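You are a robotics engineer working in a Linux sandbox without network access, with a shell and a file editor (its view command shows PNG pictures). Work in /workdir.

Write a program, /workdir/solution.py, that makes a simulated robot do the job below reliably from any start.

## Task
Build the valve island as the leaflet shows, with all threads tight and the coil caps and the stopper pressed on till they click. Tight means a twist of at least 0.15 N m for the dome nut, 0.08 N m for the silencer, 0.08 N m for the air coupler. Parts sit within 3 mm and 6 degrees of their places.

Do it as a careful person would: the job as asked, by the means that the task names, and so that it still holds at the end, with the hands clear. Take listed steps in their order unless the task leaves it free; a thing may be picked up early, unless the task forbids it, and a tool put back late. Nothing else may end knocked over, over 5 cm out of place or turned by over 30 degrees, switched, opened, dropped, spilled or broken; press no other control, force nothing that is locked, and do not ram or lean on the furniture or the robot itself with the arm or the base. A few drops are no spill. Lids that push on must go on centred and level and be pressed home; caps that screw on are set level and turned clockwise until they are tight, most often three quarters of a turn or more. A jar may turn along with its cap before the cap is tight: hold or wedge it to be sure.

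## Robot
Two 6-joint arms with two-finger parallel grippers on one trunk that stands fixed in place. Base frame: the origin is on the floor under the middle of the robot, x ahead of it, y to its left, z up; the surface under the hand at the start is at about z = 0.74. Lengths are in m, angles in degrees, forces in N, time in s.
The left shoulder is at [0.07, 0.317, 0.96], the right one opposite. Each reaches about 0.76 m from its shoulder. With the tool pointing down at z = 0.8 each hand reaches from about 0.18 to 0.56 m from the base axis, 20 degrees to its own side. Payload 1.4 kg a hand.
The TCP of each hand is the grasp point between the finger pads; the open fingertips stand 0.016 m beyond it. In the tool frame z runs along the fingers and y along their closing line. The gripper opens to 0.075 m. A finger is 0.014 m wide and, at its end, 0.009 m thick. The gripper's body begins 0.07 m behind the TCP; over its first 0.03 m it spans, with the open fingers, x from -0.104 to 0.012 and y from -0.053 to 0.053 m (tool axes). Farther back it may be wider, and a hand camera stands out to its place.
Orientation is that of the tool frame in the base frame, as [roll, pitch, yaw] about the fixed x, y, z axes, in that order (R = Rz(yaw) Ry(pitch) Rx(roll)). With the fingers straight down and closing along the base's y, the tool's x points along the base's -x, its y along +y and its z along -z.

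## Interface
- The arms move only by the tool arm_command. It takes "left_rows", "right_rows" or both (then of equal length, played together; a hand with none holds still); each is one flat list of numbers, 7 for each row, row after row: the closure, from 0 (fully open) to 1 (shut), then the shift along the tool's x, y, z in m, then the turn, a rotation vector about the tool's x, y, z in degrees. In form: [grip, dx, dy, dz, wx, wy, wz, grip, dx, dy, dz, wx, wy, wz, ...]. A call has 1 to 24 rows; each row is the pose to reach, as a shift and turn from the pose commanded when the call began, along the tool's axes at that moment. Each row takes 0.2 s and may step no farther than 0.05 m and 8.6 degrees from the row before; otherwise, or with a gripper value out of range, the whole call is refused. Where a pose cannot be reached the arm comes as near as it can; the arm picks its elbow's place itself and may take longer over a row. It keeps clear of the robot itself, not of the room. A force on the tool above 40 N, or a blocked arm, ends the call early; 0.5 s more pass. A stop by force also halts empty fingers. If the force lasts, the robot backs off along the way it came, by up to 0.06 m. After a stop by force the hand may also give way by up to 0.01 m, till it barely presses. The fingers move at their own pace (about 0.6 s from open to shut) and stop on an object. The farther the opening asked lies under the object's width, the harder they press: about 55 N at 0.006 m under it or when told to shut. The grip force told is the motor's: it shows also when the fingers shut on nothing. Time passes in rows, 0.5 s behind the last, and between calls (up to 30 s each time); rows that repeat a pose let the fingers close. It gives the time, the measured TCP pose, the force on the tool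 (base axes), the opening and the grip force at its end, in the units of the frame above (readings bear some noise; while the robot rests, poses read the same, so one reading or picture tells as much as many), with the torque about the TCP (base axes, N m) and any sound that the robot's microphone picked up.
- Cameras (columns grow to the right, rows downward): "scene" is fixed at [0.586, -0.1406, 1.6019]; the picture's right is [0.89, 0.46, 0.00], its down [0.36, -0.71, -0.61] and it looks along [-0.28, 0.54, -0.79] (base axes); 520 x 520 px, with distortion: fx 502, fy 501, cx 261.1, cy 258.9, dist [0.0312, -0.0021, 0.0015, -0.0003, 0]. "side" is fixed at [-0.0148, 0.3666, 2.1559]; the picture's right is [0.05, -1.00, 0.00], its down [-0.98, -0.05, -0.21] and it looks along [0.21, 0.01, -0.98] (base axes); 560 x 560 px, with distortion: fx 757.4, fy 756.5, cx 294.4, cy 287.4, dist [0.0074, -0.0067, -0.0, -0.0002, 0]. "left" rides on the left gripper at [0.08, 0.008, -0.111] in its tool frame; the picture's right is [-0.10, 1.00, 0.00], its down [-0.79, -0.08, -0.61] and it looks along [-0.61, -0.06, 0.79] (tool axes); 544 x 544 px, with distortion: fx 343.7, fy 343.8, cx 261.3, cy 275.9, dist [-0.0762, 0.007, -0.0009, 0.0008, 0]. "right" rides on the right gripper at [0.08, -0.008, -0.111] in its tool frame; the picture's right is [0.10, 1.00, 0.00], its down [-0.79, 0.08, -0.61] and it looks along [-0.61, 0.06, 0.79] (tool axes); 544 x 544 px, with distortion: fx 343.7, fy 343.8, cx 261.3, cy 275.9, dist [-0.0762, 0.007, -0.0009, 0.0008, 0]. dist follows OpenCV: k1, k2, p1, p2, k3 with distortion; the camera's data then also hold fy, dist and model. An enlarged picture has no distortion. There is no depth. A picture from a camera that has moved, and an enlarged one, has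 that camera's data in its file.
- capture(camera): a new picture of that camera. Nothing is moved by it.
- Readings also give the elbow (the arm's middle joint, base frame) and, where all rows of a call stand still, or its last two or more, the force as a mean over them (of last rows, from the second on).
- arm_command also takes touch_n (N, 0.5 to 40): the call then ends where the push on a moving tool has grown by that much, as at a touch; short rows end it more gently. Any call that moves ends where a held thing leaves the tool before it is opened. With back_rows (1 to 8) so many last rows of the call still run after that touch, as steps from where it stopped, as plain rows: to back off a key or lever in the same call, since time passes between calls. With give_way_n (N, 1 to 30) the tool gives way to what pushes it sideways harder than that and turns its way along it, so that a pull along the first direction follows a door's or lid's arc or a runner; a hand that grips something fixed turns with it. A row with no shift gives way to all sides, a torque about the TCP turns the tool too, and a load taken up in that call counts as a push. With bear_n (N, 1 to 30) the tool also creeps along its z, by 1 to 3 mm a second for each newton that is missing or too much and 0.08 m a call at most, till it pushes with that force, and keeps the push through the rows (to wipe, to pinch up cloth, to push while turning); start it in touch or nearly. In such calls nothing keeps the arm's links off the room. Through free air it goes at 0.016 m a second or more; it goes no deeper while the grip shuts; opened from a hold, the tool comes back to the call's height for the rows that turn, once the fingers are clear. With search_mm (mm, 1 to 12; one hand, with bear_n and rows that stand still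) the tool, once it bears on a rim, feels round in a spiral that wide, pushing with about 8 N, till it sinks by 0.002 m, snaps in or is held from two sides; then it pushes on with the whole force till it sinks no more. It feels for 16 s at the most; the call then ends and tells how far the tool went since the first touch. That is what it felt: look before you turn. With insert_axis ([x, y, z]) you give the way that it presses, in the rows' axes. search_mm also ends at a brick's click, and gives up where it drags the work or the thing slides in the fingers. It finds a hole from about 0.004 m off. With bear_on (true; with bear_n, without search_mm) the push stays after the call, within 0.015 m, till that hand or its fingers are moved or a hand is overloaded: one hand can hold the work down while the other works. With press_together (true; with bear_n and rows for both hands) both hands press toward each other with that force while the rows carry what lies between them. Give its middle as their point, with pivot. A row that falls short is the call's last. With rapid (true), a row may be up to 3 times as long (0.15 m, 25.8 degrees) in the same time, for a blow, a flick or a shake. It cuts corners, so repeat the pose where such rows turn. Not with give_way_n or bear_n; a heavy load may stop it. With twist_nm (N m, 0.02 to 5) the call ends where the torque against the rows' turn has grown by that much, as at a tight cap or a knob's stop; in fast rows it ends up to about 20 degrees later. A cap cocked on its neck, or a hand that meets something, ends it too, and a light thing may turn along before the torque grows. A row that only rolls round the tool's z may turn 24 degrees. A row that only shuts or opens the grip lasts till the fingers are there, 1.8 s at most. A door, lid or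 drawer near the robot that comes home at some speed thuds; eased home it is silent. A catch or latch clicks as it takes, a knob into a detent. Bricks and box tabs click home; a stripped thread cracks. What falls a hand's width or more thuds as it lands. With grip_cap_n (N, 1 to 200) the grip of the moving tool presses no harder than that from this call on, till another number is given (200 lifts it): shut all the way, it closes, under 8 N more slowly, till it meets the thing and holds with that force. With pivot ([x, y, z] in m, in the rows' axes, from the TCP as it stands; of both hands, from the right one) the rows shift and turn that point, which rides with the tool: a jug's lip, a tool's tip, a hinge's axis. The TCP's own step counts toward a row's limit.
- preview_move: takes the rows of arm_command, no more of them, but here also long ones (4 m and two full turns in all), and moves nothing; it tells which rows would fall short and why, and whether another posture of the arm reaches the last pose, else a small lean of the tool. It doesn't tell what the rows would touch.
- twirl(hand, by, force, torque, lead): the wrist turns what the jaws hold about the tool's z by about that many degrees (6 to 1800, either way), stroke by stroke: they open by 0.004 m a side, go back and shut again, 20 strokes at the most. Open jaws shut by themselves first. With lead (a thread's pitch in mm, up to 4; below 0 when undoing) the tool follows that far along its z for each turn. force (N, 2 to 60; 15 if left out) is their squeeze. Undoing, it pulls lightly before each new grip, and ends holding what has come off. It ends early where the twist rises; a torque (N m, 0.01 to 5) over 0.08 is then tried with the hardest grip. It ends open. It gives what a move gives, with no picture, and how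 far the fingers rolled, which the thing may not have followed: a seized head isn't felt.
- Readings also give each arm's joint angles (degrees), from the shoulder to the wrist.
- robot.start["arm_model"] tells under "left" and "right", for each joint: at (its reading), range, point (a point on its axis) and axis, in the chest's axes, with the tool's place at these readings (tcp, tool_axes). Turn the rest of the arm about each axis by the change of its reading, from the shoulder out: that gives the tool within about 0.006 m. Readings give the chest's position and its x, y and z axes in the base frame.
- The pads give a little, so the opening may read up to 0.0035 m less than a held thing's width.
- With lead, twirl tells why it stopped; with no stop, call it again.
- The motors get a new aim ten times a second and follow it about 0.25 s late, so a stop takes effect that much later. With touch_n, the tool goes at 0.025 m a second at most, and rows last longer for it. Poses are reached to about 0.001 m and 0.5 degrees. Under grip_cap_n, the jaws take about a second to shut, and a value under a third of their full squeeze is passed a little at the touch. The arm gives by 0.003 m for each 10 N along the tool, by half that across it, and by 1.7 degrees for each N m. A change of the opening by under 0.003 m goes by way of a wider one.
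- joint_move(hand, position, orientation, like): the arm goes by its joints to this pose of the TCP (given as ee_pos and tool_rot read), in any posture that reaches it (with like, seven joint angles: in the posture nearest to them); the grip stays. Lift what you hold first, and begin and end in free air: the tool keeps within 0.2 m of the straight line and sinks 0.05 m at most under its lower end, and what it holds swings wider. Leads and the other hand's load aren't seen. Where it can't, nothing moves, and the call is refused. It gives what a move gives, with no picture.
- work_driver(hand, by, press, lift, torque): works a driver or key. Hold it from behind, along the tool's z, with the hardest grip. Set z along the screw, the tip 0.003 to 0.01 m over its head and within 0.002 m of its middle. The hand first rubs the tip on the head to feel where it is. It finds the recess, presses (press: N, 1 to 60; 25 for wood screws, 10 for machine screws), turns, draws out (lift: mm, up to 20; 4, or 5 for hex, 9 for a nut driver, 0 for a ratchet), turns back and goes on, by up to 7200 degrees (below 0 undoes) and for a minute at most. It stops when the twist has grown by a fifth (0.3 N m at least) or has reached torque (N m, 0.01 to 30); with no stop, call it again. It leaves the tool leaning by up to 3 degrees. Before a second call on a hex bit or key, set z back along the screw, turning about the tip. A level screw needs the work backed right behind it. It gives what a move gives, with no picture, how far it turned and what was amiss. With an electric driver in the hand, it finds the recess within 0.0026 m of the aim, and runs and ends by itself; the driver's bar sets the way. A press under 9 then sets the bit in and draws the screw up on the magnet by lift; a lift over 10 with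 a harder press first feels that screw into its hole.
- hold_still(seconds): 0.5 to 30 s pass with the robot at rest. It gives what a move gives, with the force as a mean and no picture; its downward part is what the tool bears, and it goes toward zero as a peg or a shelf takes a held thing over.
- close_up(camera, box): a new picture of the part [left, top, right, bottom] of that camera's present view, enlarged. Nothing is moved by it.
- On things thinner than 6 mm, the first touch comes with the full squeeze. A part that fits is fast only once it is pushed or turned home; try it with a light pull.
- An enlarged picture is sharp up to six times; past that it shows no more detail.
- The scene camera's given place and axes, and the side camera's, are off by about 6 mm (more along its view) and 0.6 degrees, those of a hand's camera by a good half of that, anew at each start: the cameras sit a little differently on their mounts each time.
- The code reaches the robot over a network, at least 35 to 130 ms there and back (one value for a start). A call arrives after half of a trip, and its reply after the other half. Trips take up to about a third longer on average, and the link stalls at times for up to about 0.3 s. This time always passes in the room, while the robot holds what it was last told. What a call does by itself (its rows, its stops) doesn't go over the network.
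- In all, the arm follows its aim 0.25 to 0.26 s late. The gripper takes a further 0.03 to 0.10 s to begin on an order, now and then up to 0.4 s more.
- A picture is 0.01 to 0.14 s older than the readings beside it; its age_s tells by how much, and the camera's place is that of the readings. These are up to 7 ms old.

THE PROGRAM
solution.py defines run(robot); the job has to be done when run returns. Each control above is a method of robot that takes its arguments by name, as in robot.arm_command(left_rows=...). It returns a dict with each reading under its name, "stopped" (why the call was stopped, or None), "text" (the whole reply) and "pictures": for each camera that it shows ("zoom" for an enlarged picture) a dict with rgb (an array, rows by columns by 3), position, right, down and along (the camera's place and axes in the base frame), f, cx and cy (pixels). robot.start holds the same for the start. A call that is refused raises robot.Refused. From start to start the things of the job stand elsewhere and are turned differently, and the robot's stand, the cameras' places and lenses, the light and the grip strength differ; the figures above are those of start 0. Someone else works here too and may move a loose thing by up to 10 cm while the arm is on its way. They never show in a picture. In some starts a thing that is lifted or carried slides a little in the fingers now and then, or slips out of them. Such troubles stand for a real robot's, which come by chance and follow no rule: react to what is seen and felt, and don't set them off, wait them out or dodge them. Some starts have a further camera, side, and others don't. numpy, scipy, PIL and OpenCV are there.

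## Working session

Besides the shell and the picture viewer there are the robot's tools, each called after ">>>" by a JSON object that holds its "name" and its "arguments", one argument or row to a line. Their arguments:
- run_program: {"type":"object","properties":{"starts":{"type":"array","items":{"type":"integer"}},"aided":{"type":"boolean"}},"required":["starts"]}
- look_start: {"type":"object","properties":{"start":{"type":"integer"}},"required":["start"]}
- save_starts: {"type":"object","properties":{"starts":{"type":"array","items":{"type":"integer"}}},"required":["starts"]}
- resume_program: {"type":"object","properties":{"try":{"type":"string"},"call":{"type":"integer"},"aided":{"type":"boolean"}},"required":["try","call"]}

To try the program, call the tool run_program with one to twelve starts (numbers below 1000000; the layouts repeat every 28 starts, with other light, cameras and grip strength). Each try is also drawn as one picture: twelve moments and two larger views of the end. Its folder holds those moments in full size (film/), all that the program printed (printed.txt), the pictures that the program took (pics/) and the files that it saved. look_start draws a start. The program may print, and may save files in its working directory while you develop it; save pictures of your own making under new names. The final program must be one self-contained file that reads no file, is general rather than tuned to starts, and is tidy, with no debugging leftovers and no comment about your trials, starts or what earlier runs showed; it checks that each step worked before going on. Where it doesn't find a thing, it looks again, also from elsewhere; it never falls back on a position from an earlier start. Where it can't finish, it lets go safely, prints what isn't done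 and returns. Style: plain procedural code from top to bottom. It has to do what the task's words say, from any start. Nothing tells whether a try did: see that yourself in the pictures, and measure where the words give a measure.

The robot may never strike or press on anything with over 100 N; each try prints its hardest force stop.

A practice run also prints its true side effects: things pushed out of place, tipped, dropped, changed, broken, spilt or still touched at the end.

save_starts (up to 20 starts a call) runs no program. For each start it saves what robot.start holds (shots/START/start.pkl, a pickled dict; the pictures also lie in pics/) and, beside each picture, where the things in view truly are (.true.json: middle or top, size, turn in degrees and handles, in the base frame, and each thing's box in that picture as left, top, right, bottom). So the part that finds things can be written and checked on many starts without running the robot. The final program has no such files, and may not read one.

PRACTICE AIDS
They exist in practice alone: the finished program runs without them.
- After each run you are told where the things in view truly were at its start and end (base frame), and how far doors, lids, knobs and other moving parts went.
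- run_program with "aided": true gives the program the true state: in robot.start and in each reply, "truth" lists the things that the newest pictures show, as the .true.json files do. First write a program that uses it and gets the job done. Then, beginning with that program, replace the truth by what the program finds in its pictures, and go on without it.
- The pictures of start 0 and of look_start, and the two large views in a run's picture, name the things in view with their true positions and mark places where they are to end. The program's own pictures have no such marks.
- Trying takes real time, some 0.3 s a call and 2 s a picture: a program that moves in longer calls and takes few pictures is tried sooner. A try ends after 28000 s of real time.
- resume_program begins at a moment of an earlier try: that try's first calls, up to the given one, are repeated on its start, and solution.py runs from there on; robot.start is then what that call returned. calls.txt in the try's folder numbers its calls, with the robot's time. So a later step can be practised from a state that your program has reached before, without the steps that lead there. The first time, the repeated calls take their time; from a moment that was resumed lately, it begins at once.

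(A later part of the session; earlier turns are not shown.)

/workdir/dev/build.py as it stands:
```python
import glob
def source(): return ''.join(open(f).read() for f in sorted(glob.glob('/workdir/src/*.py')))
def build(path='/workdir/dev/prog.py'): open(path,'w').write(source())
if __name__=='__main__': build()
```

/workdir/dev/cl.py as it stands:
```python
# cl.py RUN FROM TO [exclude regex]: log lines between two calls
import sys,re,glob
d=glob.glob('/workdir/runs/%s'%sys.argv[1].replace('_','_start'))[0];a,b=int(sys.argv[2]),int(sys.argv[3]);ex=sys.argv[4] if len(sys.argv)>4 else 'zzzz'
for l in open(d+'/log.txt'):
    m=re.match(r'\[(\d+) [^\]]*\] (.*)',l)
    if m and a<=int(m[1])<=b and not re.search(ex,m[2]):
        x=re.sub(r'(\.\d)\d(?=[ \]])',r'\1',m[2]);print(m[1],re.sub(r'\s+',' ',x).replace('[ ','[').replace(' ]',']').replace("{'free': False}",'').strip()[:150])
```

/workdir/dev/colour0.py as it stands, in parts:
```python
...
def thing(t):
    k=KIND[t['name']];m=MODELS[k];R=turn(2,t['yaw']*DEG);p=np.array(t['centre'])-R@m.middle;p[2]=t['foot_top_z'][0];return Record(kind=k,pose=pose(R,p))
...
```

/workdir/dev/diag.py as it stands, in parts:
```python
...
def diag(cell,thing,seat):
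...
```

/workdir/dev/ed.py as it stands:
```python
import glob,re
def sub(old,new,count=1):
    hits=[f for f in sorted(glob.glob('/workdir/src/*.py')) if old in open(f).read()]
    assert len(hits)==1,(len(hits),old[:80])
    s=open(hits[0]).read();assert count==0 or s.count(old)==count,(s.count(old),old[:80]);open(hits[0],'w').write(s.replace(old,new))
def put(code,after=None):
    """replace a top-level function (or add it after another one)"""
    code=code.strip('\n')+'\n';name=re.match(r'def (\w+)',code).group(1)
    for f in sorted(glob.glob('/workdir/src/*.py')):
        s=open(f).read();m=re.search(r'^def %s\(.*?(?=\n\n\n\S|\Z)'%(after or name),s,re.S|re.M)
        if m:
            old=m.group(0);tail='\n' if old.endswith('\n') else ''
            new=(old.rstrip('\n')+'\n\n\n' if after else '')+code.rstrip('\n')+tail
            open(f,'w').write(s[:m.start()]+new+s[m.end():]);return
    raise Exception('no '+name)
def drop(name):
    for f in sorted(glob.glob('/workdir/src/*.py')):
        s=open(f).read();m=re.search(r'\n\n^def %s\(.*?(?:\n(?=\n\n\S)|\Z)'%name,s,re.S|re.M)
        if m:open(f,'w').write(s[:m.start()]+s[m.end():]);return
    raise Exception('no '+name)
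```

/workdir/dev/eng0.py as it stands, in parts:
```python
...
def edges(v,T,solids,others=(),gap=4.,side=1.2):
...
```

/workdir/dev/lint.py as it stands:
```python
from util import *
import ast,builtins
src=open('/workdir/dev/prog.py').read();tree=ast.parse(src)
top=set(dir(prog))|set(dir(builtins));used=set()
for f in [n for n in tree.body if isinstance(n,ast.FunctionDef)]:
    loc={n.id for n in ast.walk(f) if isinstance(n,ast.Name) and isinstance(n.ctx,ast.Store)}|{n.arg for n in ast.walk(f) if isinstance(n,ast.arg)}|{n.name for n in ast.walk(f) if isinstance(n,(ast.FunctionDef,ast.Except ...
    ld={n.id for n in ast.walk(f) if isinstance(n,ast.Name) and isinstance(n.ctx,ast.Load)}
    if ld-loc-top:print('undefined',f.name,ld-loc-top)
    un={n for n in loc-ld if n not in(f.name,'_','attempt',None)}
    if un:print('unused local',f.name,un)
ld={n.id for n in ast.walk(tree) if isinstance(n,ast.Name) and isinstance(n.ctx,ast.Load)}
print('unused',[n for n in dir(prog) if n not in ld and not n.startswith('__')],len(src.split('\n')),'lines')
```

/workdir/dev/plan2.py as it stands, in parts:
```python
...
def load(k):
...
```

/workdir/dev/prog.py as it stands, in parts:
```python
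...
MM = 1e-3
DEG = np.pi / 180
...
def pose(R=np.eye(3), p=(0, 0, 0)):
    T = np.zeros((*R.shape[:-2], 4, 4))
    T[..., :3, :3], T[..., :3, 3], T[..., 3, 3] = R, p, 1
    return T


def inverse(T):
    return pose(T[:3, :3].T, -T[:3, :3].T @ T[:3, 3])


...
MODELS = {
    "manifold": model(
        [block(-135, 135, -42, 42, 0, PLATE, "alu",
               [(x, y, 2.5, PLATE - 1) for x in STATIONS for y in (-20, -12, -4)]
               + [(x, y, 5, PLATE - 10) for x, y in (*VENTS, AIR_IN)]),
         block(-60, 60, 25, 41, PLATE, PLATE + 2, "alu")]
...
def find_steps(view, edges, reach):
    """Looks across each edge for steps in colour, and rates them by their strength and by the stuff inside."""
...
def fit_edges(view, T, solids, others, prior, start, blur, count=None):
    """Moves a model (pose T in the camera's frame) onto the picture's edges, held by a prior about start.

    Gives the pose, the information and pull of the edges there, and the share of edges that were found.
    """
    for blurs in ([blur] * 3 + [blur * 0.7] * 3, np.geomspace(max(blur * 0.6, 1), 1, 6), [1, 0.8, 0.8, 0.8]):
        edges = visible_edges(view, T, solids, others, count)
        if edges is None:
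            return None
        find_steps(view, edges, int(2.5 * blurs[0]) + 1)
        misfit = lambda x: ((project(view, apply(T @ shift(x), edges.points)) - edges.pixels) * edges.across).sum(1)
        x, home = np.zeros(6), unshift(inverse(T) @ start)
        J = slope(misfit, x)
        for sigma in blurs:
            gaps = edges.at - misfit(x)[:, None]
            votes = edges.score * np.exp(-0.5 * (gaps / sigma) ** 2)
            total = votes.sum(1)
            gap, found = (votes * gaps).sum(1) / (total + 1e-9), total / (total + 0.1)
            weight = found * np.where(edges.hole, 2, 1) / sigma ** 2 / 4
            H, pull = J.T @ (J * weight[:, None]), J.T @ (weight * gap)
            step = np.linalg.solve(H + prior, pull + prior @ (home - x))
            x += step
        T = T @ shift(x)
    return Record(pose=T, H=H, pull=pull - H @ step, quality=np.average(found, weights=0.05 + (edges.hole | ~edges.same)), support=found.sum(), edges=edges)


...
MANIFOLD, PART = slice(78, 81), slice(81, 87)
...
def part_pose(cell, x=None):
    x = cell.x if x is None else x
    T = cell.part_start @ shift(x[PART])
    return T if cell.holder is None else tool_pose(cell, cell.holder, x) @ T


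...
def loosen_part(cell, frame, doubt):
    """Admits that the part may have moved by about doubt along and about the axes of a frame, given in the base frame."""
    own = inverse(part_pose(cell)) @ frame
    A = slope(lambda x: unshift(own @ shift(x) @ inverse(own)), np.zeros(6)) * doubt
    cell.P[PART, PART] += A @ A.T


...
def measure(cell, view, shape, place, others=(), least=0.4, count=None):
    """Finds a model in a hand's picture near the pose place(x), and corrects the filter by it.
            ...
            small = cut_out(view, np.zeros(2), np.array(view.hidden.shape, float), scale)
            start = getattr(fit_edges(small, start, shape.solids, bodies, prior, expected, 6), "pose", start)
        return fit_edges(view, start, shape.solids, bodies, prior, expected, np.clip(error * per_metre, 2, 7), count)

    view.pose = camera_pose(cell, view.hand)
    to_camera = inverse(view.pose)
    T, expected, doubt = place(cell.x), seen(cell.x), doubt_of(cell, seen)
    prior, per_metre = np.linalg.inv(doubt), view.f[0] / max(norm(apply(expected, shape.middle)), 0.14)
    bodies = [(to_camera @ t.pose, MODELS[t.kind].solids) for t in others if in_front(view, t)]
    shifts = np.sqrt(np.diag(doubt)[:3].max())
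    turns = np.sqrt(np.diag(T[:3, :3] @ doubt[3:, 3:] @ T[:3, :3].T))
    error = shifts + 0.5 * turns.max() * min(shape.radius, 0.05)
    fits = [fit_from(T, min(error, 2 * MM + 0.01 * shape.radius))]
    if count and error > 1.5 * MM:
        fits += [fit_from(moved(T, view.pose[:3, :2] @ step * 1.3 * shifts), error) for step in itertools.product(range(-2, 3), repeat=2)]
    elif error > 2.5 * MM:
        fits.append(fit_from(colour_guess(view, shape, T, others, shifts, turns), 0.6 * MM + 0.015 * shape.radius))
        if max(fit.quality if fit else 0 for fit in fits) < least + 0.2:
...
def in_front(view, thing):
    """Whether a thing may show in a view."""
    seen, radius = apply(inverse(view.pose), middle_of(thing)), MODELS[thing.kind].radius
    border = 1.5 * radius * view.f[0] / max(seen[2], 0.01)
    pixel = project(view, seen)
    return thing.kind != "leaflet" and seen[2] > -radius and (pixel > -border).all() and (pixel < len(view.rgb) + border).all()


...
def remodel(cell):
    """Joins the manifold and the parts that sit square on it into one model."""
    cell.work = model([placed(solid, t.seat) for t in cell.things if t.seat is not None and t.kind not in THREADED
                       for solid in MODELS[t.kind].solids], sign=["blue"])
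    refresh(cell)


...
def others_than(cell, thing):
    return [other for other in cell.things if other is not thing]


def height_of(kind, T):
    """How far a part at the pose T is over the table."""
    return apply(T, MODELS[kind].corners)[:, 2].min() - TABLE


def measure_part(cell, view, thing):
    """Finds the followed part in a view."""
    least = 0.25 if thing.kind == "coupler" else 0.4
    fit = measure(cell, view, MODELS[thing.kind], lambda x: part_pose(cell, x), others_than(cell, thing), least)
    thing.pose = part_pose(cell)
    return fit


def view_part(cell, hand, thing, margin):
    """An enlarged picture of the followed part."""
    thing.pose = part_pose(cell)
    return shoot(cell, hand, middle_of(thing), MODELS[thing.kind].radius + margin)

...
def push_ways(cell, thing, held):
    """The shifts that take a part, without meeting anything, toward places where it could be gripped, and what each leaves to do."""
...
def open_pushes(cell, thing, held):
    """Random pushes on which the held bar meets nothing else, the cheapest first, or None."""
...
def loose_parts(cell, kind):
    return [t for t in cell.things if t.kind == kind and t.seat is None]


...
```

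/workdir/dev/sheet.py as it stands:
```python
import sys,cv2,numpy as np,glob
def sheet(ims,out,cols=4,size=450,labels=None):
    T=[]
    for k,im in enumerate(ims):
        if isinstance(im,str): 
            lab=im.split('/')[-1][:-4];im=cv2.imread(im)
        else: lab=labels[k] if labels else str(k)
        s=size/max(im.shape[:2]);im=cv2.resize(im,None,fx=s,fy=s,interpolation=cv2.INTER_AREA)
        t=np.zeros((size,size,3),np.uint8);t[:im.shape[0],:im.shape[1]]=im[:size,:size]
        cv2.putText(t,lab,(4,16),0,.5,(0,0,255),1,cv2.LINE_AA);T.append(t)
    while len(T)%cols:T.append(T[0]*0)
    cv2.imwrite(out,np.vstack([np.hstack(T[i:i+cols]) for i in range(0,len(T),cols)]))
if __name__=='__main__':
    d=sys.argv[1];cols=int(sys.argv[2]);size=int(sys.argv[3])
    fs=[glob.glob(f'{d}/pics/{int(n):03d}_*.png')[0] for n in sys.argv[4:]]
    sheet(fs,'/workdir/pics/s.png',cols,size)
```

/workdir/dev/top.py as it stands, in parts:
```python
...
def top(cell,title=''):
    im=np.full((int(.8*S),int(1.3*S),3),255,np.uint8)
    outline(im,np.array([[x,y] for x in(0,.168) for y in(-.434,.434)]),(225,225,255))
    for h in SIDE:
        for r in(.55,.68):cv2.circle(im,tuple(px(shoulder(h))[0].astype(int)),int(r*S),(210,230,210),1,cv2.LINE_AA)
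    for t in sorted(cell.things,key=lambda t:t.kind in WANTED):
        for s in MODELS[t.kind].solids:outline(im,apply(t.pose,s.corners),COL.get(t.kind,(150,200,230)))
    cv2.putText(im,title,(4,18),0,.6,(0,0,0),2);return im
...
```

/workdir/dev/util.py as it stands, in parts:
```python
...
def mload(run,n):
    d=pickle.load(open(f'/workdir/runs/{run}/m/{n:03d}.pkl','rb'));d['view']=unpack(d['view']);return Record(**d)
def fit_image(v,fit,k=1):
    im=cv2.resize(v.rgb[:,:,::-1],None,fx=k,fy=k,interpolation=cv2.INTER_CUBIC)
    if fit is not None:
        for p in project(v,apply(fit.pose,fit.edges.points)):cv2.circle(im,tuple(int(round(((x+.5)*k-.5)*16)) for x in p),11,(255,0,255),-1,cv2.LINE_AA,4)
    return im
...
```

```bash
cd /workdir/dev; cat > e.py <<'E'
from ed import *
sub("support=found.sum(), edges=edges)","found=found, edges=edges)")
E
grep -n "\.support" ../src/*.py *.py | cut -c1-170 | head; cd ..; cat > dev/t.py <<'E'
from util import *
import glob,sys
from multiprocessing import Pool
def ends_shown(view,T,bodies):
    prior=np.diag(np.array([3*MM,1*MM,1*MM,1*DEG,0.5*DEG,0.5*DEG])**-2.)
    fit=fit_edges(view,T,MODELS['bar'].solids,bodies,prior,T,5)
    if fit is None:return -99,0,None
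    e=fit.edges;ends=(abs(e.points[:,0])>75*MM)&(abs(e.points[:,1])<7.9*MM)
    find_steps(view,e,3);found=(e.score*np.exp(-.5*(e.at/1.0)**2)).sum(1);found=found/(found+.1)
    return (found[ends]-.4).sum(),ends.sum(),fit
def one(a):
    run,n=a;d=mload(run,n);c=d.cell;v=d.view;c.work=MODELS['manifold']
    fit=measure(c,v,MODELS['bar'],lambda x:part_pose(c,x),d.others)
    if not fit:return None
    to=inverse(v.pose);bodies=[(to@t.pose,MODELS[t.kind].solids) for t in d.others if in_front(v,t)];T=to@part_pose(c)
    t0=time.time();R=[ends_shown(v,T@pose(p=[k*MM,0,0]),bodies) for k in range(-32,33,4)]
    xs=[(inverse(T)@r[2].pose)[0,3]/MM if r[2] else 99 for r in R]
    near=max([r[0] for r,x in zip(R,xs) if abs(x)<2]+[R[8][0]]);far=max([(r[0],x,r[1]) for r,x in zip(R,xs) if abs(x)>=2])
    return run,n,near,R[8][1],far,time.time()-t0
jobs=[(f.split('/')[3],int(f.split('/')[-1][:3])) for f in sorted(glob.glob('/workdir/runs/037_*/m/*_bar.jpg'))]
print(len(jobs))
res=[r for r in Pool(2).map(one,jobs) if r]
pickle.dump(res,open('/tmp/bar.pkl','wb'))
for r in res:
    if r[4][0]>r[2]-1 or r[2]<2:print(r[0][-3:],r[1],'near %.1f/%d far %.1f at %.1f /%d'%(r[2],r[3],*r[4]),end=' | ')
print(np.percentile([r[2] for r in res],[5,25,50,75]),np.mean([r[5] for r in res]))
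E
OMP_NUM_THREADS=1 timeout 550 python dev/t.py
```

```text
../src/g_finding.py:199:                if fit is not None and fit.support > 100:
prog.py:1254:                if fit is not None and fit.support > 100:
rig.py:58:    log('  measure',G.n,name,'OK' if r else 'FAIL','q %.2f sup %d strain %.1f'%((G.fit.quality,G.fit.support,G.strain) if G.fit else (0,0,0)),'moved',d[:3]/MM,d
186
168 22 near 8.8/18 far 8.3 at 3.2 /18 | 168 23 near 5.6/45 far 14.5 at 3.2 /51 | 168 24 near 8.4/41 far 15.2 at 3.1 /46 | 168 25 near 11.7/44 far 20.3 at 3.2 /51 | 169 107 near 9.2/19 far 9.2 at 2.4 /19 | 169 108 near 13.2/33 far 13.1 at 2.0 /33 | 169 120 near 9.5/35 far 8.6 at -4.3 /32 | 170 24 near 4.3/19 far 4.3 at 5.1 /19 | 170 29 near 17.0/41 far 17.2 at 2.0 /41 | 170 30 near 9.8/37 far 10.7 at 2.1 /37 | 171 154 near 3.5/7 far 2.7 at 2.8 /6 | 171 155 near 1.1/3 far 1.2 at 3.7 /3 | 171 160 near 5.1/28 far 5.1 at 2.7 /28 | 171 161 near 5.0/20 far 5.3 at 2.9 /20 | 172 167 near -12.3/32 far 10.2 at -34.1 /26 | 172 169 near -0.4/1 far 0.6 at -16.0 /2 | 172 170 near -0.1/4 far 0.5 at -20.2 /1 | 172 171 near -9.2/31 far 5.8 at -4.9 /33 | 172 172 near -8.4/31 far 7.8 at -5.0 /33 | 172 173 near 9.2/19 far 9.2 at 2.7 /19 | 172 175 near 10.1/26 far 11.0 at -2.2 /23 | 173 103 near 8.8/19 far 8.9 at 2.6 /19 | 173 104 near 9.1/19 far 9.0 at 2.3 /19 | 173 105 near 9.1/18 far 9.1 at 2.3 /19 | 173 106 near 10.0/21 far 10.0 at 2.0 /21 | 173 107 near 10.4/22 far 10.8 at 2.8 /23 | 173 108 near 3.6/21 far 3.6 at 2.6 /22 | 173 109 near -7.6/24 far 14.1 at 12.5 /40 | 173 110 near -10.0/33 far 19.3 at 12.5 /51 | 173 111 near -15.4/46 far 6.6 at 12.6 /39 | 173 114 near -5.9/33 far 4.0 at 12.8 /33 | 173 116 near -7.1/33 far 4.1 at 12.8 /33 | 173 118 near -9.8/33 far 4.3 at 12.7 /32 | 173 120 near -7.3/19 far 1.7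 at 27.5 /41 | 173 122 near -7.1/19 far 3.3 at 21.8 /30 | 173 124 near -7.9/21 far 0.6 at 21.4 /38 | 173 126 near -5.9/27 far -0.2 at 21.6 /38 | 173 128 near -6.5/17 far -0.4 at 20.8 /38 | 176 108 near 1.9/6 far 0.0 at -4.0 /0 | 176 109 near 6.5/33 far 11.2 at -4.0 /27 | 176 110 near 9.2/19 far 9.2 at 2.4 /19 | 176 111 near 10.9/21 far 11.3 at -3.5 /23 | 176 112 near 11.5/23 far 11.3 at -2.9 /23 | 176 113 near 11.4/23 far 11.3 at -3.2 /23 | 178 127 near 12.1/28 far 12.1 at -2.2 /28 | 178 128 near 13.7/34 far 13.7 at -2.2 /34 | 178 129 near 8.9/19 far 8.9 at 8.4 /19 | 178 130 near 7.5/21 far 7.8 at -2.4 /23 | [-7.11  5.91 10.04 12.29] 0.5707302793212559
```

```bash
cd /workdir/dev; cat > e.py <<'E'
from ed import *
sub("support=found.sum(), edges=edges)","found=found, edges=edges)")
sub("fit.support > 100","fit.found.sum() > 100")
put('''
def measure_part(cell, view, thing):
    """Finds the followed part in a view."""
    least, others = 0.25 if thing.kind == "coupler" else 0.4, others_than(cell, thing)
    fit = measure(cell, view, MODELS[thing.kind], lambda x: part_pose(cell, x), others, least)
    if fit and thing.kind == "bar":
        if slide_bar(cell, view, fit, others):
            fit = measure(cell, view, MODELS["bar"], lambda x: part_pose(cell, x), others, least)
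        fit = fit if fit and end_merit(fit) > -5 else None
    thing.pose = part_pose(cell)
    return fit
''')
put('''
def ends_found(fit):
    """How well each edge point on the bar's ends and holes was found in a fit."""
    x, y, _ = abs(fit.edges.points.T)
    return fit.found[(x > 75 * MM) & (y < 7.9 * MM)]
''','height_of')
put('''
def end_merit(fit):
    return (ends_found(fit) - 0.4).sum()
''','ends_found')
put('''
def slide_bar(cell, view, fit, others):
    """The bar's long edges fit anywhere along it: if its ends show elsewhere than in a fit, moves it there and says so."""
    if end_merit(fit) > max(0.35 * len(ends_found(fit)), 4):
        return False
    bodies, prior = bodies_in(view, others), np.diag(np.array([4 * MM, MM, MM, DEG, 0.5 * DEG, 0.5 * DEG]) ** -2.0)
    starts = [fit.pose @ pose(p=[k * MM, 0, 0]) for k in range(-36, 37, 4)]
    best = max([fit, *filter(None, (fit_edges(view, T, MODELS["bar"].solids, bodies, prior, T, 5) for T in starts))], key=end_merit)
    if end_merit(best) < end_merit(fit) + 3 or ends_found(best).sum() < 7:
        return False
    cell.x[PART.start] += (inverse(fit.pose) @ best.pose)[0, 3]
    loosen_part(cell, part_pose(cell), np.array([1.5 * MM, 0.5 * MM, MM, DEG, 0.7 * DEG, 0.4 * DEG]))
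    return True
''','end_merit')
sub("""    bodies = [(to_camera @ t.pose, MODELS[t.kind].solids) for t in others if in_front(view, t)]
    shifts = np""","""    bodies = bodies_in(view, others)
    shifts = np""")
put('''
def bodies_in(view, things):
    """The things that may show in a view, each as its pose in the camera's frame and its solids."""
    return [(inverse(view.pose) @ t.pose, MODELS[t.kind].solids) for t in things if in_front(view, t)]
''','in_front')
E
python e.py; python lint.py; sed -i 's/G.fit.quality,G.fit.support/G.fit.quality,G.fit.found.sum()/' rig.py; grep -n "in_front(view" ../src/*.py | cut -c1-160; cd ..; cat > dev/t.py <<'E'
from util import *
import glob,sys
from multiprocessing import Pool
def one(a):
    run,n=a;d=mload(run,n);c=d.cell;v=d.view;c.work=MODELS['manifold']
    import copy;c2=copy.deepcopy(c)
    f0=measure(c2,v,MODELS['bar'],lambda x:part_pose(c2,x),d.others)
    if not f0:return None
    c.things=list(d.others);t=Record(kind='bar',pose=part_pose(c),seat=None);t0=time.time()
    f=measure_part(c,v,t)
    return run[-3:],n,end_merit(f0),f and end_merit(f),(inverse(part_pose(c2))@part_pose(c))[0,3]/MM,time.time()-t0
jobs=[(f.split('/')[3],int(f.split('/')[-1][:3])) for f in sorted(glob.glob('/workdir/runs/03[57]_*/m/*_bar.jpg'))]
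print(len(jobs))
res=[r for r in Pool(2).map(one,jobs) if r]
for r in res:
    if r[3] is None or abs(r[4])>.01 or r[3]<0:print(r[0],r[1],'%.0f'%r[2],r[3] and '%.0f'%r[3],'dx %.1f'%r[4],end=' | ')
print(np.mean([r[5] for r in res]))
E
OMP_NUM_THREADS=1 timeout 550 python dev/t.py; python dev/cl.py 037_174 30 110 'measure|drive' | cut -c1-200 | head -30;  python dev/cl.py 037_174 640 880 'measure|drive' | cut -c1-200 | head -70
```

```text
unused ['run'] 3240 lines
../src/h_looking.py:171:def in_front(view, thing):
../src/h_looking.py:181:    return [(inverse(view.pose) @ t.pose, MODELS[t.kind].solids) for t in things if in_front(view, t)]
../src/i_routes.py:256:        rating = rate(view, thing, others_than(cell, thing), 4 * MM)[0] if in_front(view, thing) else None
491
142 24 -6 4 dx 3.8 | 142 46 -0 -0 dx 0.0 | 142 47 -0 -0 dx 0.0 | 143 123 -6 6 dx 8.3 | 143 124 -10 5 dx 6.8 | 144 125 -4 1 dx -4.9 | 144 126 -2 11 dx -5.6 | 144 129 -4 9 dx -5.7 | 144 131 -4 8 dx -6.2 | 144 133 -6 8 dx -5.7 | 144 135 -5 9 dx -5.7 | 144 137 -6 7 dx -5.8 | 144 139 -6 6 dx -6.3 | 144 141 -6 5 dx -6.6 | 144 143 -6 6 dx -6.3 | 144 145 -6 4 dx -6.3 | 144 147 -6 7 dx -6.2 | 144 149 -11 5 dx -6.6 | 144 151 -5 4 dx -6.5 | 144 153 -5 4 dx -7.1 | 144 155 -5 4 dx -6.8 | 144 157 -5 8 dx -7.2 | 144 159 -6 3 dx -7.1 | 144 161 -5 7 dx -7.3 | 144 163 -5 4 dx -7.0 | 144 165 -6 6 dx -7.4 | 144 167 -7 2 dx -7.3 | 144 169 -6 7 dx -7.8 | 144 170 -5 5 dx -7.2 | 144 172 -10 11 dx -0.8 | 159 107 -6 None dx 0.0 | 159 111 6 11 dx 2.5 | 159 112 6 15 dx 4.1 | 159 113 6 19 dx 3.4 | 159 116 5 14 dx 3.5 | 159 118 6 14 dx 3.5 | 159 120 5 12 dx 3.5 | 159 122 5 13 dx 3.6 | 159 124 5 16 dx 3.5 | 159 126 6 16 dx 3.5 | 159 128 6 17 dx 3.4 | 159 130 5 16 dx 3.4 | 159 132 1 11 dx 3.4 | 159 134 6 16 dx 3.4 | 159 136 7 17 dx 3.3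 | 159 138 7 17 dx 3.2 | 159 140 6 15 dx 3.1 | 159 142 7 16 dx 3.1 | 159 144 7 16 dx 3.1 | 159 146 7 15 dx 3.0 | 159 148 8 15 dx 2.8 | 159 150 -1 12 dx 1.9 | 159 152 1 8 dx 1.9 | 166 121 6 11 dx -4.3 | 166 122 6 10 dx -3.2 | 166 125 6 11 dx -3.7 | 166 127 6 12 dx -3.8 | 166 129 7 13 dx -4.0 | 166 131 6 12 dx -5.6 | 166 133 6 12 dx -3.9 | 166 135 6 11 dx -3.9 | 166 137 6 11 dx -3.8 | 166 139 7 12 dx -5.8 | 166 141 7 12 dx -3.8 | 166 143 6 12 dx -3.8 | 166 145 6 12 dx -3.7 | 166 147 6 12 dx -3.8 | 166 149 6 12 dx -3.8 | 166 151 6 12 dx -3.9 | 166 153 5 12 dx -3.9 | 166 155 6 10 dx -4.6 | 166 157 6 13 dx -3.8 | 166 159 6 12 dx -3.8 | 166 161 6 12 dx -3.7 | 166 163 7 13 dx -6.1 | 166 165 7 11 dx -3.6 | 166 166 7 11 dx -3.4 | 166 168 10 13 dx -1.0 | 167 108 -4 10 dx 6.8 | 167 109 -4 9 dx 6.4 | 167 110 0 5 dx 9.7 | 167 111 0 7 dx 6.0 | 167 112 3 8 dx 0.6 | 167 128 1 3 dx 14.6 | 167 129 0 6 dx 27.5 | 167 130 0 7 dx 18.5 | 167 133 0 8 dx -28.2 | 167 134 0 8 dx -31.5 | 167 148 1 4 dx 22.4 | 167 149 0 7 dx 27.3 | 167 150 0 7 dx 22.1 | 167 153 1 4 dx 36.5 | 167 154 1 4 dx 35.8 | 167 156 1 2 dx -32.6 | 167 157 0 8 dx -31.7 | 167 158 0 6 dx -28.1 | 167 160 1 3 dx 18.8 | 167 161 0 8 dx 31.8 | 167 162 0 7 dx 30.1 | 167 164 0 4 dx -34.5 | 167 165 0 5 dx -36.4 | 167 166 0 5 dx -35.7 | 167 167 0 3 dx -35.0 | 167 168 1 5 dx -35.5 | 167 169 1 6 dx -26.6 | 167 170 1 4 dx -27.0 | 167 171 1 4 dx -11.1 | 167 172 1 4 dx -15.0 | 167 173 0 6 dx -20.2 | 167 174 0 5 dx -18.6 | 167 194 0 5 dx 20.3 | 167 195 0 7 dx 27.6 | 167 202 0 5 dx 36.5 | 167 203 0 5 dx 36.1 | 168 23 9 14 dx 3.2 | 168 24 8 14 dx 3.1 | 168 25 11 19 dx 3.1 | 169 108 8 13 dx 2.0 | 169 132 10 13 dx 0.9 | 170 24 -5 3 dx 4.4 | 170 29 13 17 dx 2.2 | 171 160 -7 5 dx 2.9 | 171 161 0 5 dx 1.8 | 172 167 -13 10 dx -33.5 | 172 168 -2 6 dx 0.4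 | 172 169 -1 -1 dx 0.0 | 172 171 -11 3 dx -4.8 | 172 172 -9 7 dx -4.9 | 173 109 -8 14 dx 12.2 | 173 110 -10 19 dx 12.4 | 173 111 -16 15 dx 12.7 | 173 114 -8 11 dx 13.1 | 173 116 -11 11 dx 13.0 | 173 118 -10 10 dx 13.0 | 173 120 -6 1 dx 27.8 | 173 122 -6 3 dx 21.7 | 173 124 -9 -0 dx 21.3 | 173 126 -7 -1 dx 21.7 | 173 128 -6 -1 dx 20.6 | 174 136 -4 19 dx -0.2 | 176 108 -1 -1 dx 0.0 | 176 109 6 11 dx -4.6 | 0.7001210530598958
57 STOCK 1 None gone [] new 23 missing {}
57 OPENED
57 WORK near coil [158. -123. 0.] up [-0. 0. 1.]
57 WORK push coil [158. -123. 0.] up [-0. 0. 1.]
61 no push
61 PUSHED False ['coil [317. 68. -0.] up [-0. 0. 1.]', 'coil [199. -68. -0.] up [0. 0. 1.]', 'coil [154. -121. 0.] up [-0. -0. 1.]']
61 WORK gasket [-46. -12.]
61 plan gasket left cost 6.1 w 48 tilt 12 gasket [577. 300. -0.] up [0. 0. 1.]
61 take gasket left gcost 0.8
70 shut gasket from 71.8 to 47.6 (48.0) site in tool [1.3 1.1 15.8]
75 seat off [0.9 -3.2 32.5] [-0.8 2.2 0.0] F [-0.4 1. 1.] M [0.0 0.0 0.0] w 47.6
77 seat off [0.0 0.2 22.] [-0.1 1.2 0.] F [-0.7 -0.4 0.4] M [0.0 0.0 0.0] w 47.6
79 seat off [-0.3 0.2 7.4] [-0.0 0.1 0.2] F [0.4 -0.6 1.2] M [0.0 0.0 0.0] w 47.6
79 ENTERED gasket tries 1 off [-0.1 0.2 7.6] [-0.0 0.0 0.2] F [0.4 -0.6 1.2] M [0.0 0.0 0.0] w 47.6
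85 CHECK gasket [0.0 -0.5 0.0] [0.2 0.0 -0.5] manifold [13.6 0.3 -0.3]
85 DONE gasket
85 WORK gasket [0. -12.]
85 plan gasket left cost 7.0 w 24 tilt 25 gasket [578. 134. -0.] up [0. 0. 1.]
85 take gasket left gcost 2.7
91 shut gasket from 47.8 to 23.3 (24.0) site in tool [3.4 -1.1 16.2]
96 seat off [-1.4 -1.7 33.3] [-0.6 2.5 1.1] F [0.4 0.1 0.5] M [0.0 0.0 0.0] w 23.2
98 seat off [-0.5 -0.0 21.6] [-0.0 1.0 0.6] F [-1.3 0.3 1.2] M [0.0 -0.0 0.0] w 23.2
100 seat off [-0.2 1.4 10.1] [-0.0 -0.0 -0.0] F [-0.3 0.1 3.6] M [0.0 0.0 0.0] w 23.2
103 seat off [-0.6 0.9 20.7] [-0.0 0.7 0.1] F [1. -0.4 0.5] M [0.0 -0.0 0.0] w 23.2
105 seat off [0.1 0.1 7.2] [0.2 -0.0 0.0] F [-0.1 0.4 1.4] M [-0.0 0. 0.0] w 23.2
105 ENTERED gasket tries 2 off [0.0 0.0 7.2] [0.2 -0.0 0.0] F [-0.1 0.4 1.4] M [-0.0 0. 0.0] w 23.2
640 shut nut from 34.0 to 9.1 (10.0) site in tool [1.9 -0.1 15.8]
642 turned 4 total 2140 twist 0.2 True off [0.1 0.3 -0.3] [-0.0 -0.0] F [0. 1.4 0.9] M [-0.0 0.0 0.] w 9.1
646 CHECK nut [-0.1 0.1 0.9] [2.1 0.7 1.6] manifold [14.7 -0.4 -0.3]
646 DONE nut
646 WORK coil [-46. 25.]
646 plan coil left cost 1.8 w 22 tilt 12 coil [317. 68. -0.] up [-0. 0. 1.]
646 take coil left gcost 0.2
652 shut coil from 46.1 to 21.0 (22.0) site in tool [-0.1 0.9 8.8]
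657 seat off [-0.4 -0.9 56.7] [-0.5 2.6 0.6] F [-0.1 0. 0.2] M [0.0 -0.0 0.0] w 21.0
659 seat off [-0.0 0.7 44.2] [-0.5 1.1 0.2] F [-1. 0.6 0.1] M [0.0 0.0 0.0] w 21.0
661 seat off [-0.2 2.2 26.3] [1.6 -0.2 -0.0] F [-0.1 -1.1 1.9] M [0.0 0.0 0.0] w 21.0
661 ENTERED coil tries 1 off [-0.3 1.0 27.3] [1.3 -0.2 0.0] F [-0.1 -1.1 1.9] M [0.0 0.0 0.0] w 21.0
667 CHECK coil [0.0 0.2 -0.5] [0.0 -0.2 -0.0] manifold [15.1 -0.0 -0.2]
667 DONE coil
667 WORK coil [0. 25.]
667 plan coil right cost 8.2 w 22 tilt 14 relay askew 0 coil [199. -68. -0.] up [0. 0. 1.]
667 take coil right gcost 2.8
675 shut coil from 40.0 to 20.7 (22.0) site in tool [-3.2 0.7 8.2]
677 release cost 3.0 [255. -132.] lean 0 up 1.0
682 WORK coil [0. 25.]
682 plan coil left cost 2.1 w 22 tilt 12 coil [254. -136. 0.] up [0. 0. 1.]
682 take coil left gcost 0.2
690 shut coil from 46.0 to 21.1 (22.0) site in tool [1.1 -1.8 8.5]
695 seat off [1.4 0.9 56.1] [-0.1 2.7 0.1] F [-0.3 1.2 -0.3] M [0.0 -0.0 0.0] w 21.1
697 seat off [0.2 2.6 43.7] [0.4 1.1 0.2] F [-0.3 -0.3 0.4] M [0.0 0.0 0.0] w 21.1
699 seat off [-0.3 2.6 26.4] [-0.1 0.1 0.2] F [0. -0.3 0.5] M [0.0 0.0 0.0] w 21.1
699 ENTERED coil tries 1 off [-0.2 1.3 27.5] [-0.6 0.0 0.2] F [0. -0.3 0.5] M [0.0 0.0 0.0] w 21.1
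705 CHECK coil [-0.1 0.2 -0.3] [-0.1 -0.2 -0.3] manifold [15.1 -0.2 -0.3]
705 DONE coil
705 WORK coil [46. 25.]
705 no plan
705 WORK push coil [153. -122. -0.] up [0. 0. 1.]
711 no push
711 PUSHED False ['coil [154. -121. -0.] up [0. 0. 1.]']
711 MISHAP RuntimeError('no grasp is open on a coil') in ['fetch']
711 RECOVER
722 STOCK 2 None gone [] new [] missing {}
722 WORK coil [46. 25.]
722 no plan
722 WORK push coil [154. -121. -0.] up [0. 0. 1.]
726 no push
726 PUSHED False ['coil [153. -121. -0.] up [0.0 0. 1.]']
726 MISHAP RuntimeError('no grasp is open on a coil') in ['fetch']
726 RECOVER
737 STOCK 3 None gone [] new [] missing {}
741 CHECK coil [-0. 0.1 -1.4] [0.3 -0.1 -0.0] manifold [14.9 -0.8 -0.4]
744 CHECK coil [-0.3 -0.0 -1.1] [-0.0 -0.0 -0.1] manifold [15.6 -0.4 -0.5]
744 WORK coil [46. 25.]
744 no plan
744 WORK push coil [153. -121. -0.] up [0.0 0. 1.]
749 no push
749 PUSHED False ['coil [154. -121. -0.] up [0.0 0. 1.]']
749 MISHAP RuntimeError('no grasp is open on a coil') in ['fetch']
749 RECOVER
760 STOCK 4 None gone [] new [] missing {}
760 WORK coil [46. 25.]
760 plan coil right cost 27.3 w 36 tilt 35 relay askew 36 coil [154. -121. -0.] up [0.0 0. 1.]
760 WORK push coil [154. -121. -0.] up [0.0 0. 1.]
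764 no push
764 PUSHED False ['coil [153. -121. -0.] up [0.0 0. 1.]']
764 take coil right gcost 20.8
774 WORK coil [46. 25.]
774 no plan
774 WORK push coil [152. -127. -0.] up [0.0 -0. 1.]
779 no push
779 PUSHED False ['coil [152. -129. -0.] up [0.0 0. 1.]']
779 MISHAP RuntimeError('no grasp is open on a coil') in ['fetch']
779 RECOVER
790 STOCK 5 None gone [] new ['coil [157. -123. -0.] up [-0. 0. 1.]'] missing {}
790 WORK coil [46. 25.]
```

```bash
cd /workdir; python - <<'E'
import cv2,numpy as np,glob
import sys;sys.path.insert(0,'dev')
E
cat > dev/t.py <<'E'
from top import *
ims=[]
for n in (129,133,149,157,165,202):
    d=mload('035_start167',n);c=d.cell;v=d.view;c.work=MODELS['manifold'];c.things=list(d.others);t=Record(kind='bar',pose=part_pose(c),seat=None)
    f=measure_part(c,v,t);ims.append(cv2.resize(fit_image(v,f),(500,500)))
c=pickle.load(open('/workdir/runs/037_start174/push57.pkl','rb'));remodel(c);c.tried=[]
a=top(c,'174')
c2=pickle.load(open(sorted(glob.glob('/workdir/runs/037_start178/ck00.pkl'))[0],'rb'))['cell'];remodel(c2);b=top(c2,'178')
c3=pickle.load(open(sorted(glob.glob('/workdir/runs/037_start178/mishap774.pkl'))[0],'rb'));remodel(c3);e=top(c3,'178b')
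cv2.imwrite('/workdir/dev/v.png',np.vstack([np.hstack(ims[:3]),np.hstack(ims[3:]),cv2.resize(np.hstack([a,b,e]),(1500,308))]))
t=min(loose_parts(c,'coil'),key=lambda t:t.pose[0,3]);bar=loose_parts(c,'bar')[0]
for held in ([],[bar]):
    w=push_ways(c,t,held);print(len(w.ways),np.round(w.ways[np.argsort(w.costs)[:8],:2]/MM).tolist(),np.sort(w.costs)[:8])
    P=open_pushes(c,t,held);print(P and (len(P.costs),P.costs[:5]))
E
OMP_NUM_THREADS=1 timeout 550 python dev/t.py;  python dev/cl.py 037_178 30 800 'measure|drive|seat|turned|stroke|shut nut|CHECK' | cut -c1-200 | grep -n -i 'cap\|bar\|push\|near' | head -60
```

```text
95 [[43.0, -12.0], [45.0, -6.0], [45.0, 0.0], [55.0, -23.0], [42.0, -17.0], [58.0, -16.0], [45.0, 6.0], [59.0, -8.0]] [1.4  1.42 1.42 1.43 1.44 1.44 1.45 1.49]
(30000, array([1.46, 1.49, 1.51, 1.56, 1.56]))
95 [[43.0, -12.0], [45.0, -6.0], [45.0, 0.0], [55.0, -23.0], [42.0, -17.0], [58.0, -16.0], [45.0, 6.0], [59.0, -8.0]] [1.4  1.42 1.42 1.43 1.44 1.44 1.45 1.49]
None
22:133 STOCK 2 None gone ['cap [695. -143. 9.] up [-0. 1. 0.]'] new ['gasket [257. 18. -0.] up [-0. 0. 1.]', 'cap [688. -132. 9.] up [-0. 1. -0.]'] missing {
52:268 WORK bar [0. -12.]
53:268 plan bar left cost 20.0 w 16 tilt 49 relay askew 13 bar [669. -135. -0.] up [-0. -0. 1.]
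54:268 take bar left gcost 11.4
55:277 shut bar from 38.8 to 15.4 (16.0) site in tool [4.3 -0.7 12.0]
57:285 WORK bar [0. -12.]
58:285 plan bar left cost 4.2 w 16 tilt 25 bar [432. 223. 0.] up [0. 0. 1.]
59:285 take bar left gcost 1.3
60:291 shut bar from 39.2 to 15.5 (16.0) site in tool [2.3 -0.2 14.2]
61:305 ENTERED bar tries 2 off [0.0 -0.0 2.6] [-0.2 0.0 -0.1] F [0.1 -0.8 -0.9] M [0.0 0.0 0.0] w 15.5
62:311 DONE bar
108:722 WORK cap [-46. 25.]
109:722 plan cap right cost 2.2 w 18 tilt 12 cap [483. -253. -0.] up [-0. 0. 1.]
110:722 take cap right gcost 0.4
111:728 shut cap from 42.0 to 16.7 (18.0) site in tool [2.1 0.2 13.3]
112:737 ENTERED cap tries 1 off [-0.2 0.1 3.8] [-0.0 -0.1 0.1] F [-0.2 -0.7 0.3] M [-0.0 -0.0 0.0] w 16.7
114:743 DONE cap
115:743 WORK cap [0. 25.]
116:743 plan cap right cost 4.2 w 18 tilt 35 cap [660. -232. -0.] up [-0. 0. 1.]
117:743 take cap right gcost 1.2
118:749 shut cap from 41.8 to 17.3 (18.0) site in tool [-0.7 0.3 13.2]
119:760 ENTERED cap tries 1 off [-0.4 0.4 6.1] [-0.1 -0.1 -0.1] F [-0.1 -0.2 2.] M [-0.0 0.0 0.0] w 17.3
121:766 DONE cap
122:766 WORK cap [46. 25.]
123:766 plan cap right cost 33.0 w 13 tilt 50 relay askew 0 cap [688. -132. 9.] up [-0. 1. -0.]
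124:766 take cap right gcost 2.1
125:769 STOCK 3 right gone [] new ['cap [720. -95. 9.] up [-0. 1. -0.]'] missing {}
126:769 WORK cap [46. 25.]
127:769 plan cap right cost 19.1 w 18 tilt 54 relay askew 0 cap [720. -95. 9.] up [-0. 1. -0.]
128:769 take cap right gcost 10.4
129:771 WORK cap [46. 25.]
131:771 WORK push cap [723. -94. 9.] up [-0. 1. -0.0]
132:774 no push
133:774 PUSHED False ['cap [722. -96. 9.] up [-0. 1. -0.0]']
134:774 MISHAP RuntimeError('no grasp is open on a cap') in ['fetch']
136:784 STOCK 4 None gone [] new ['cap [718. -102. 8.] up [0.0 0.9 0.1]'] missing {}
137:784 WORK cap [46. 25.]
138:784 plan cap right cost 43.4 w 13 tilt 55 relay askew 0 cap [718. -102. 8.] up [0.0 0.9 0.1]
139:784 WORK push cap [718. -102. 8.] up [0.0 0.9 0.1]
140:788 no push
141:788 PUSHED False ['cap [718. -105. 7.] up [0.0 0.9 0.2]']
142:788 take cap right gcost 12.3
143:791 STOCK 5 right gone [] new ['cap [721. -94. 9.] up [-0.0 0.9 0.0]'] missing {}
144:791 WORK cap [46. 25.]
145:791 plan cap right cost 27.0 w 18 tilt 56 relay askew 0 cap [721. -94. 9.] up [-0.0 0.9 0.0]
146:791 WORK push cap [721. -94. 9.] up [-0.0 0.9 0.0]
147:794 no push
148:794 PUSHED False ['cap [721. -95. 8.] up [-0.0 1. -0.0]']
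149:794 take cap right gcost 19.4
150:796 WORK cap [46. 25.]
152:796 WORK push cap [713. -99. 3.] up [-0.0 0.9 0.2]
153:799 no push
154:799 PUSHED False ['cap [722. -96. 4.] up [-0.0 0.9 0.1]']
155:799 MISHAP RuntimeError('no grasp is open on a cap') in ['fetch']
```

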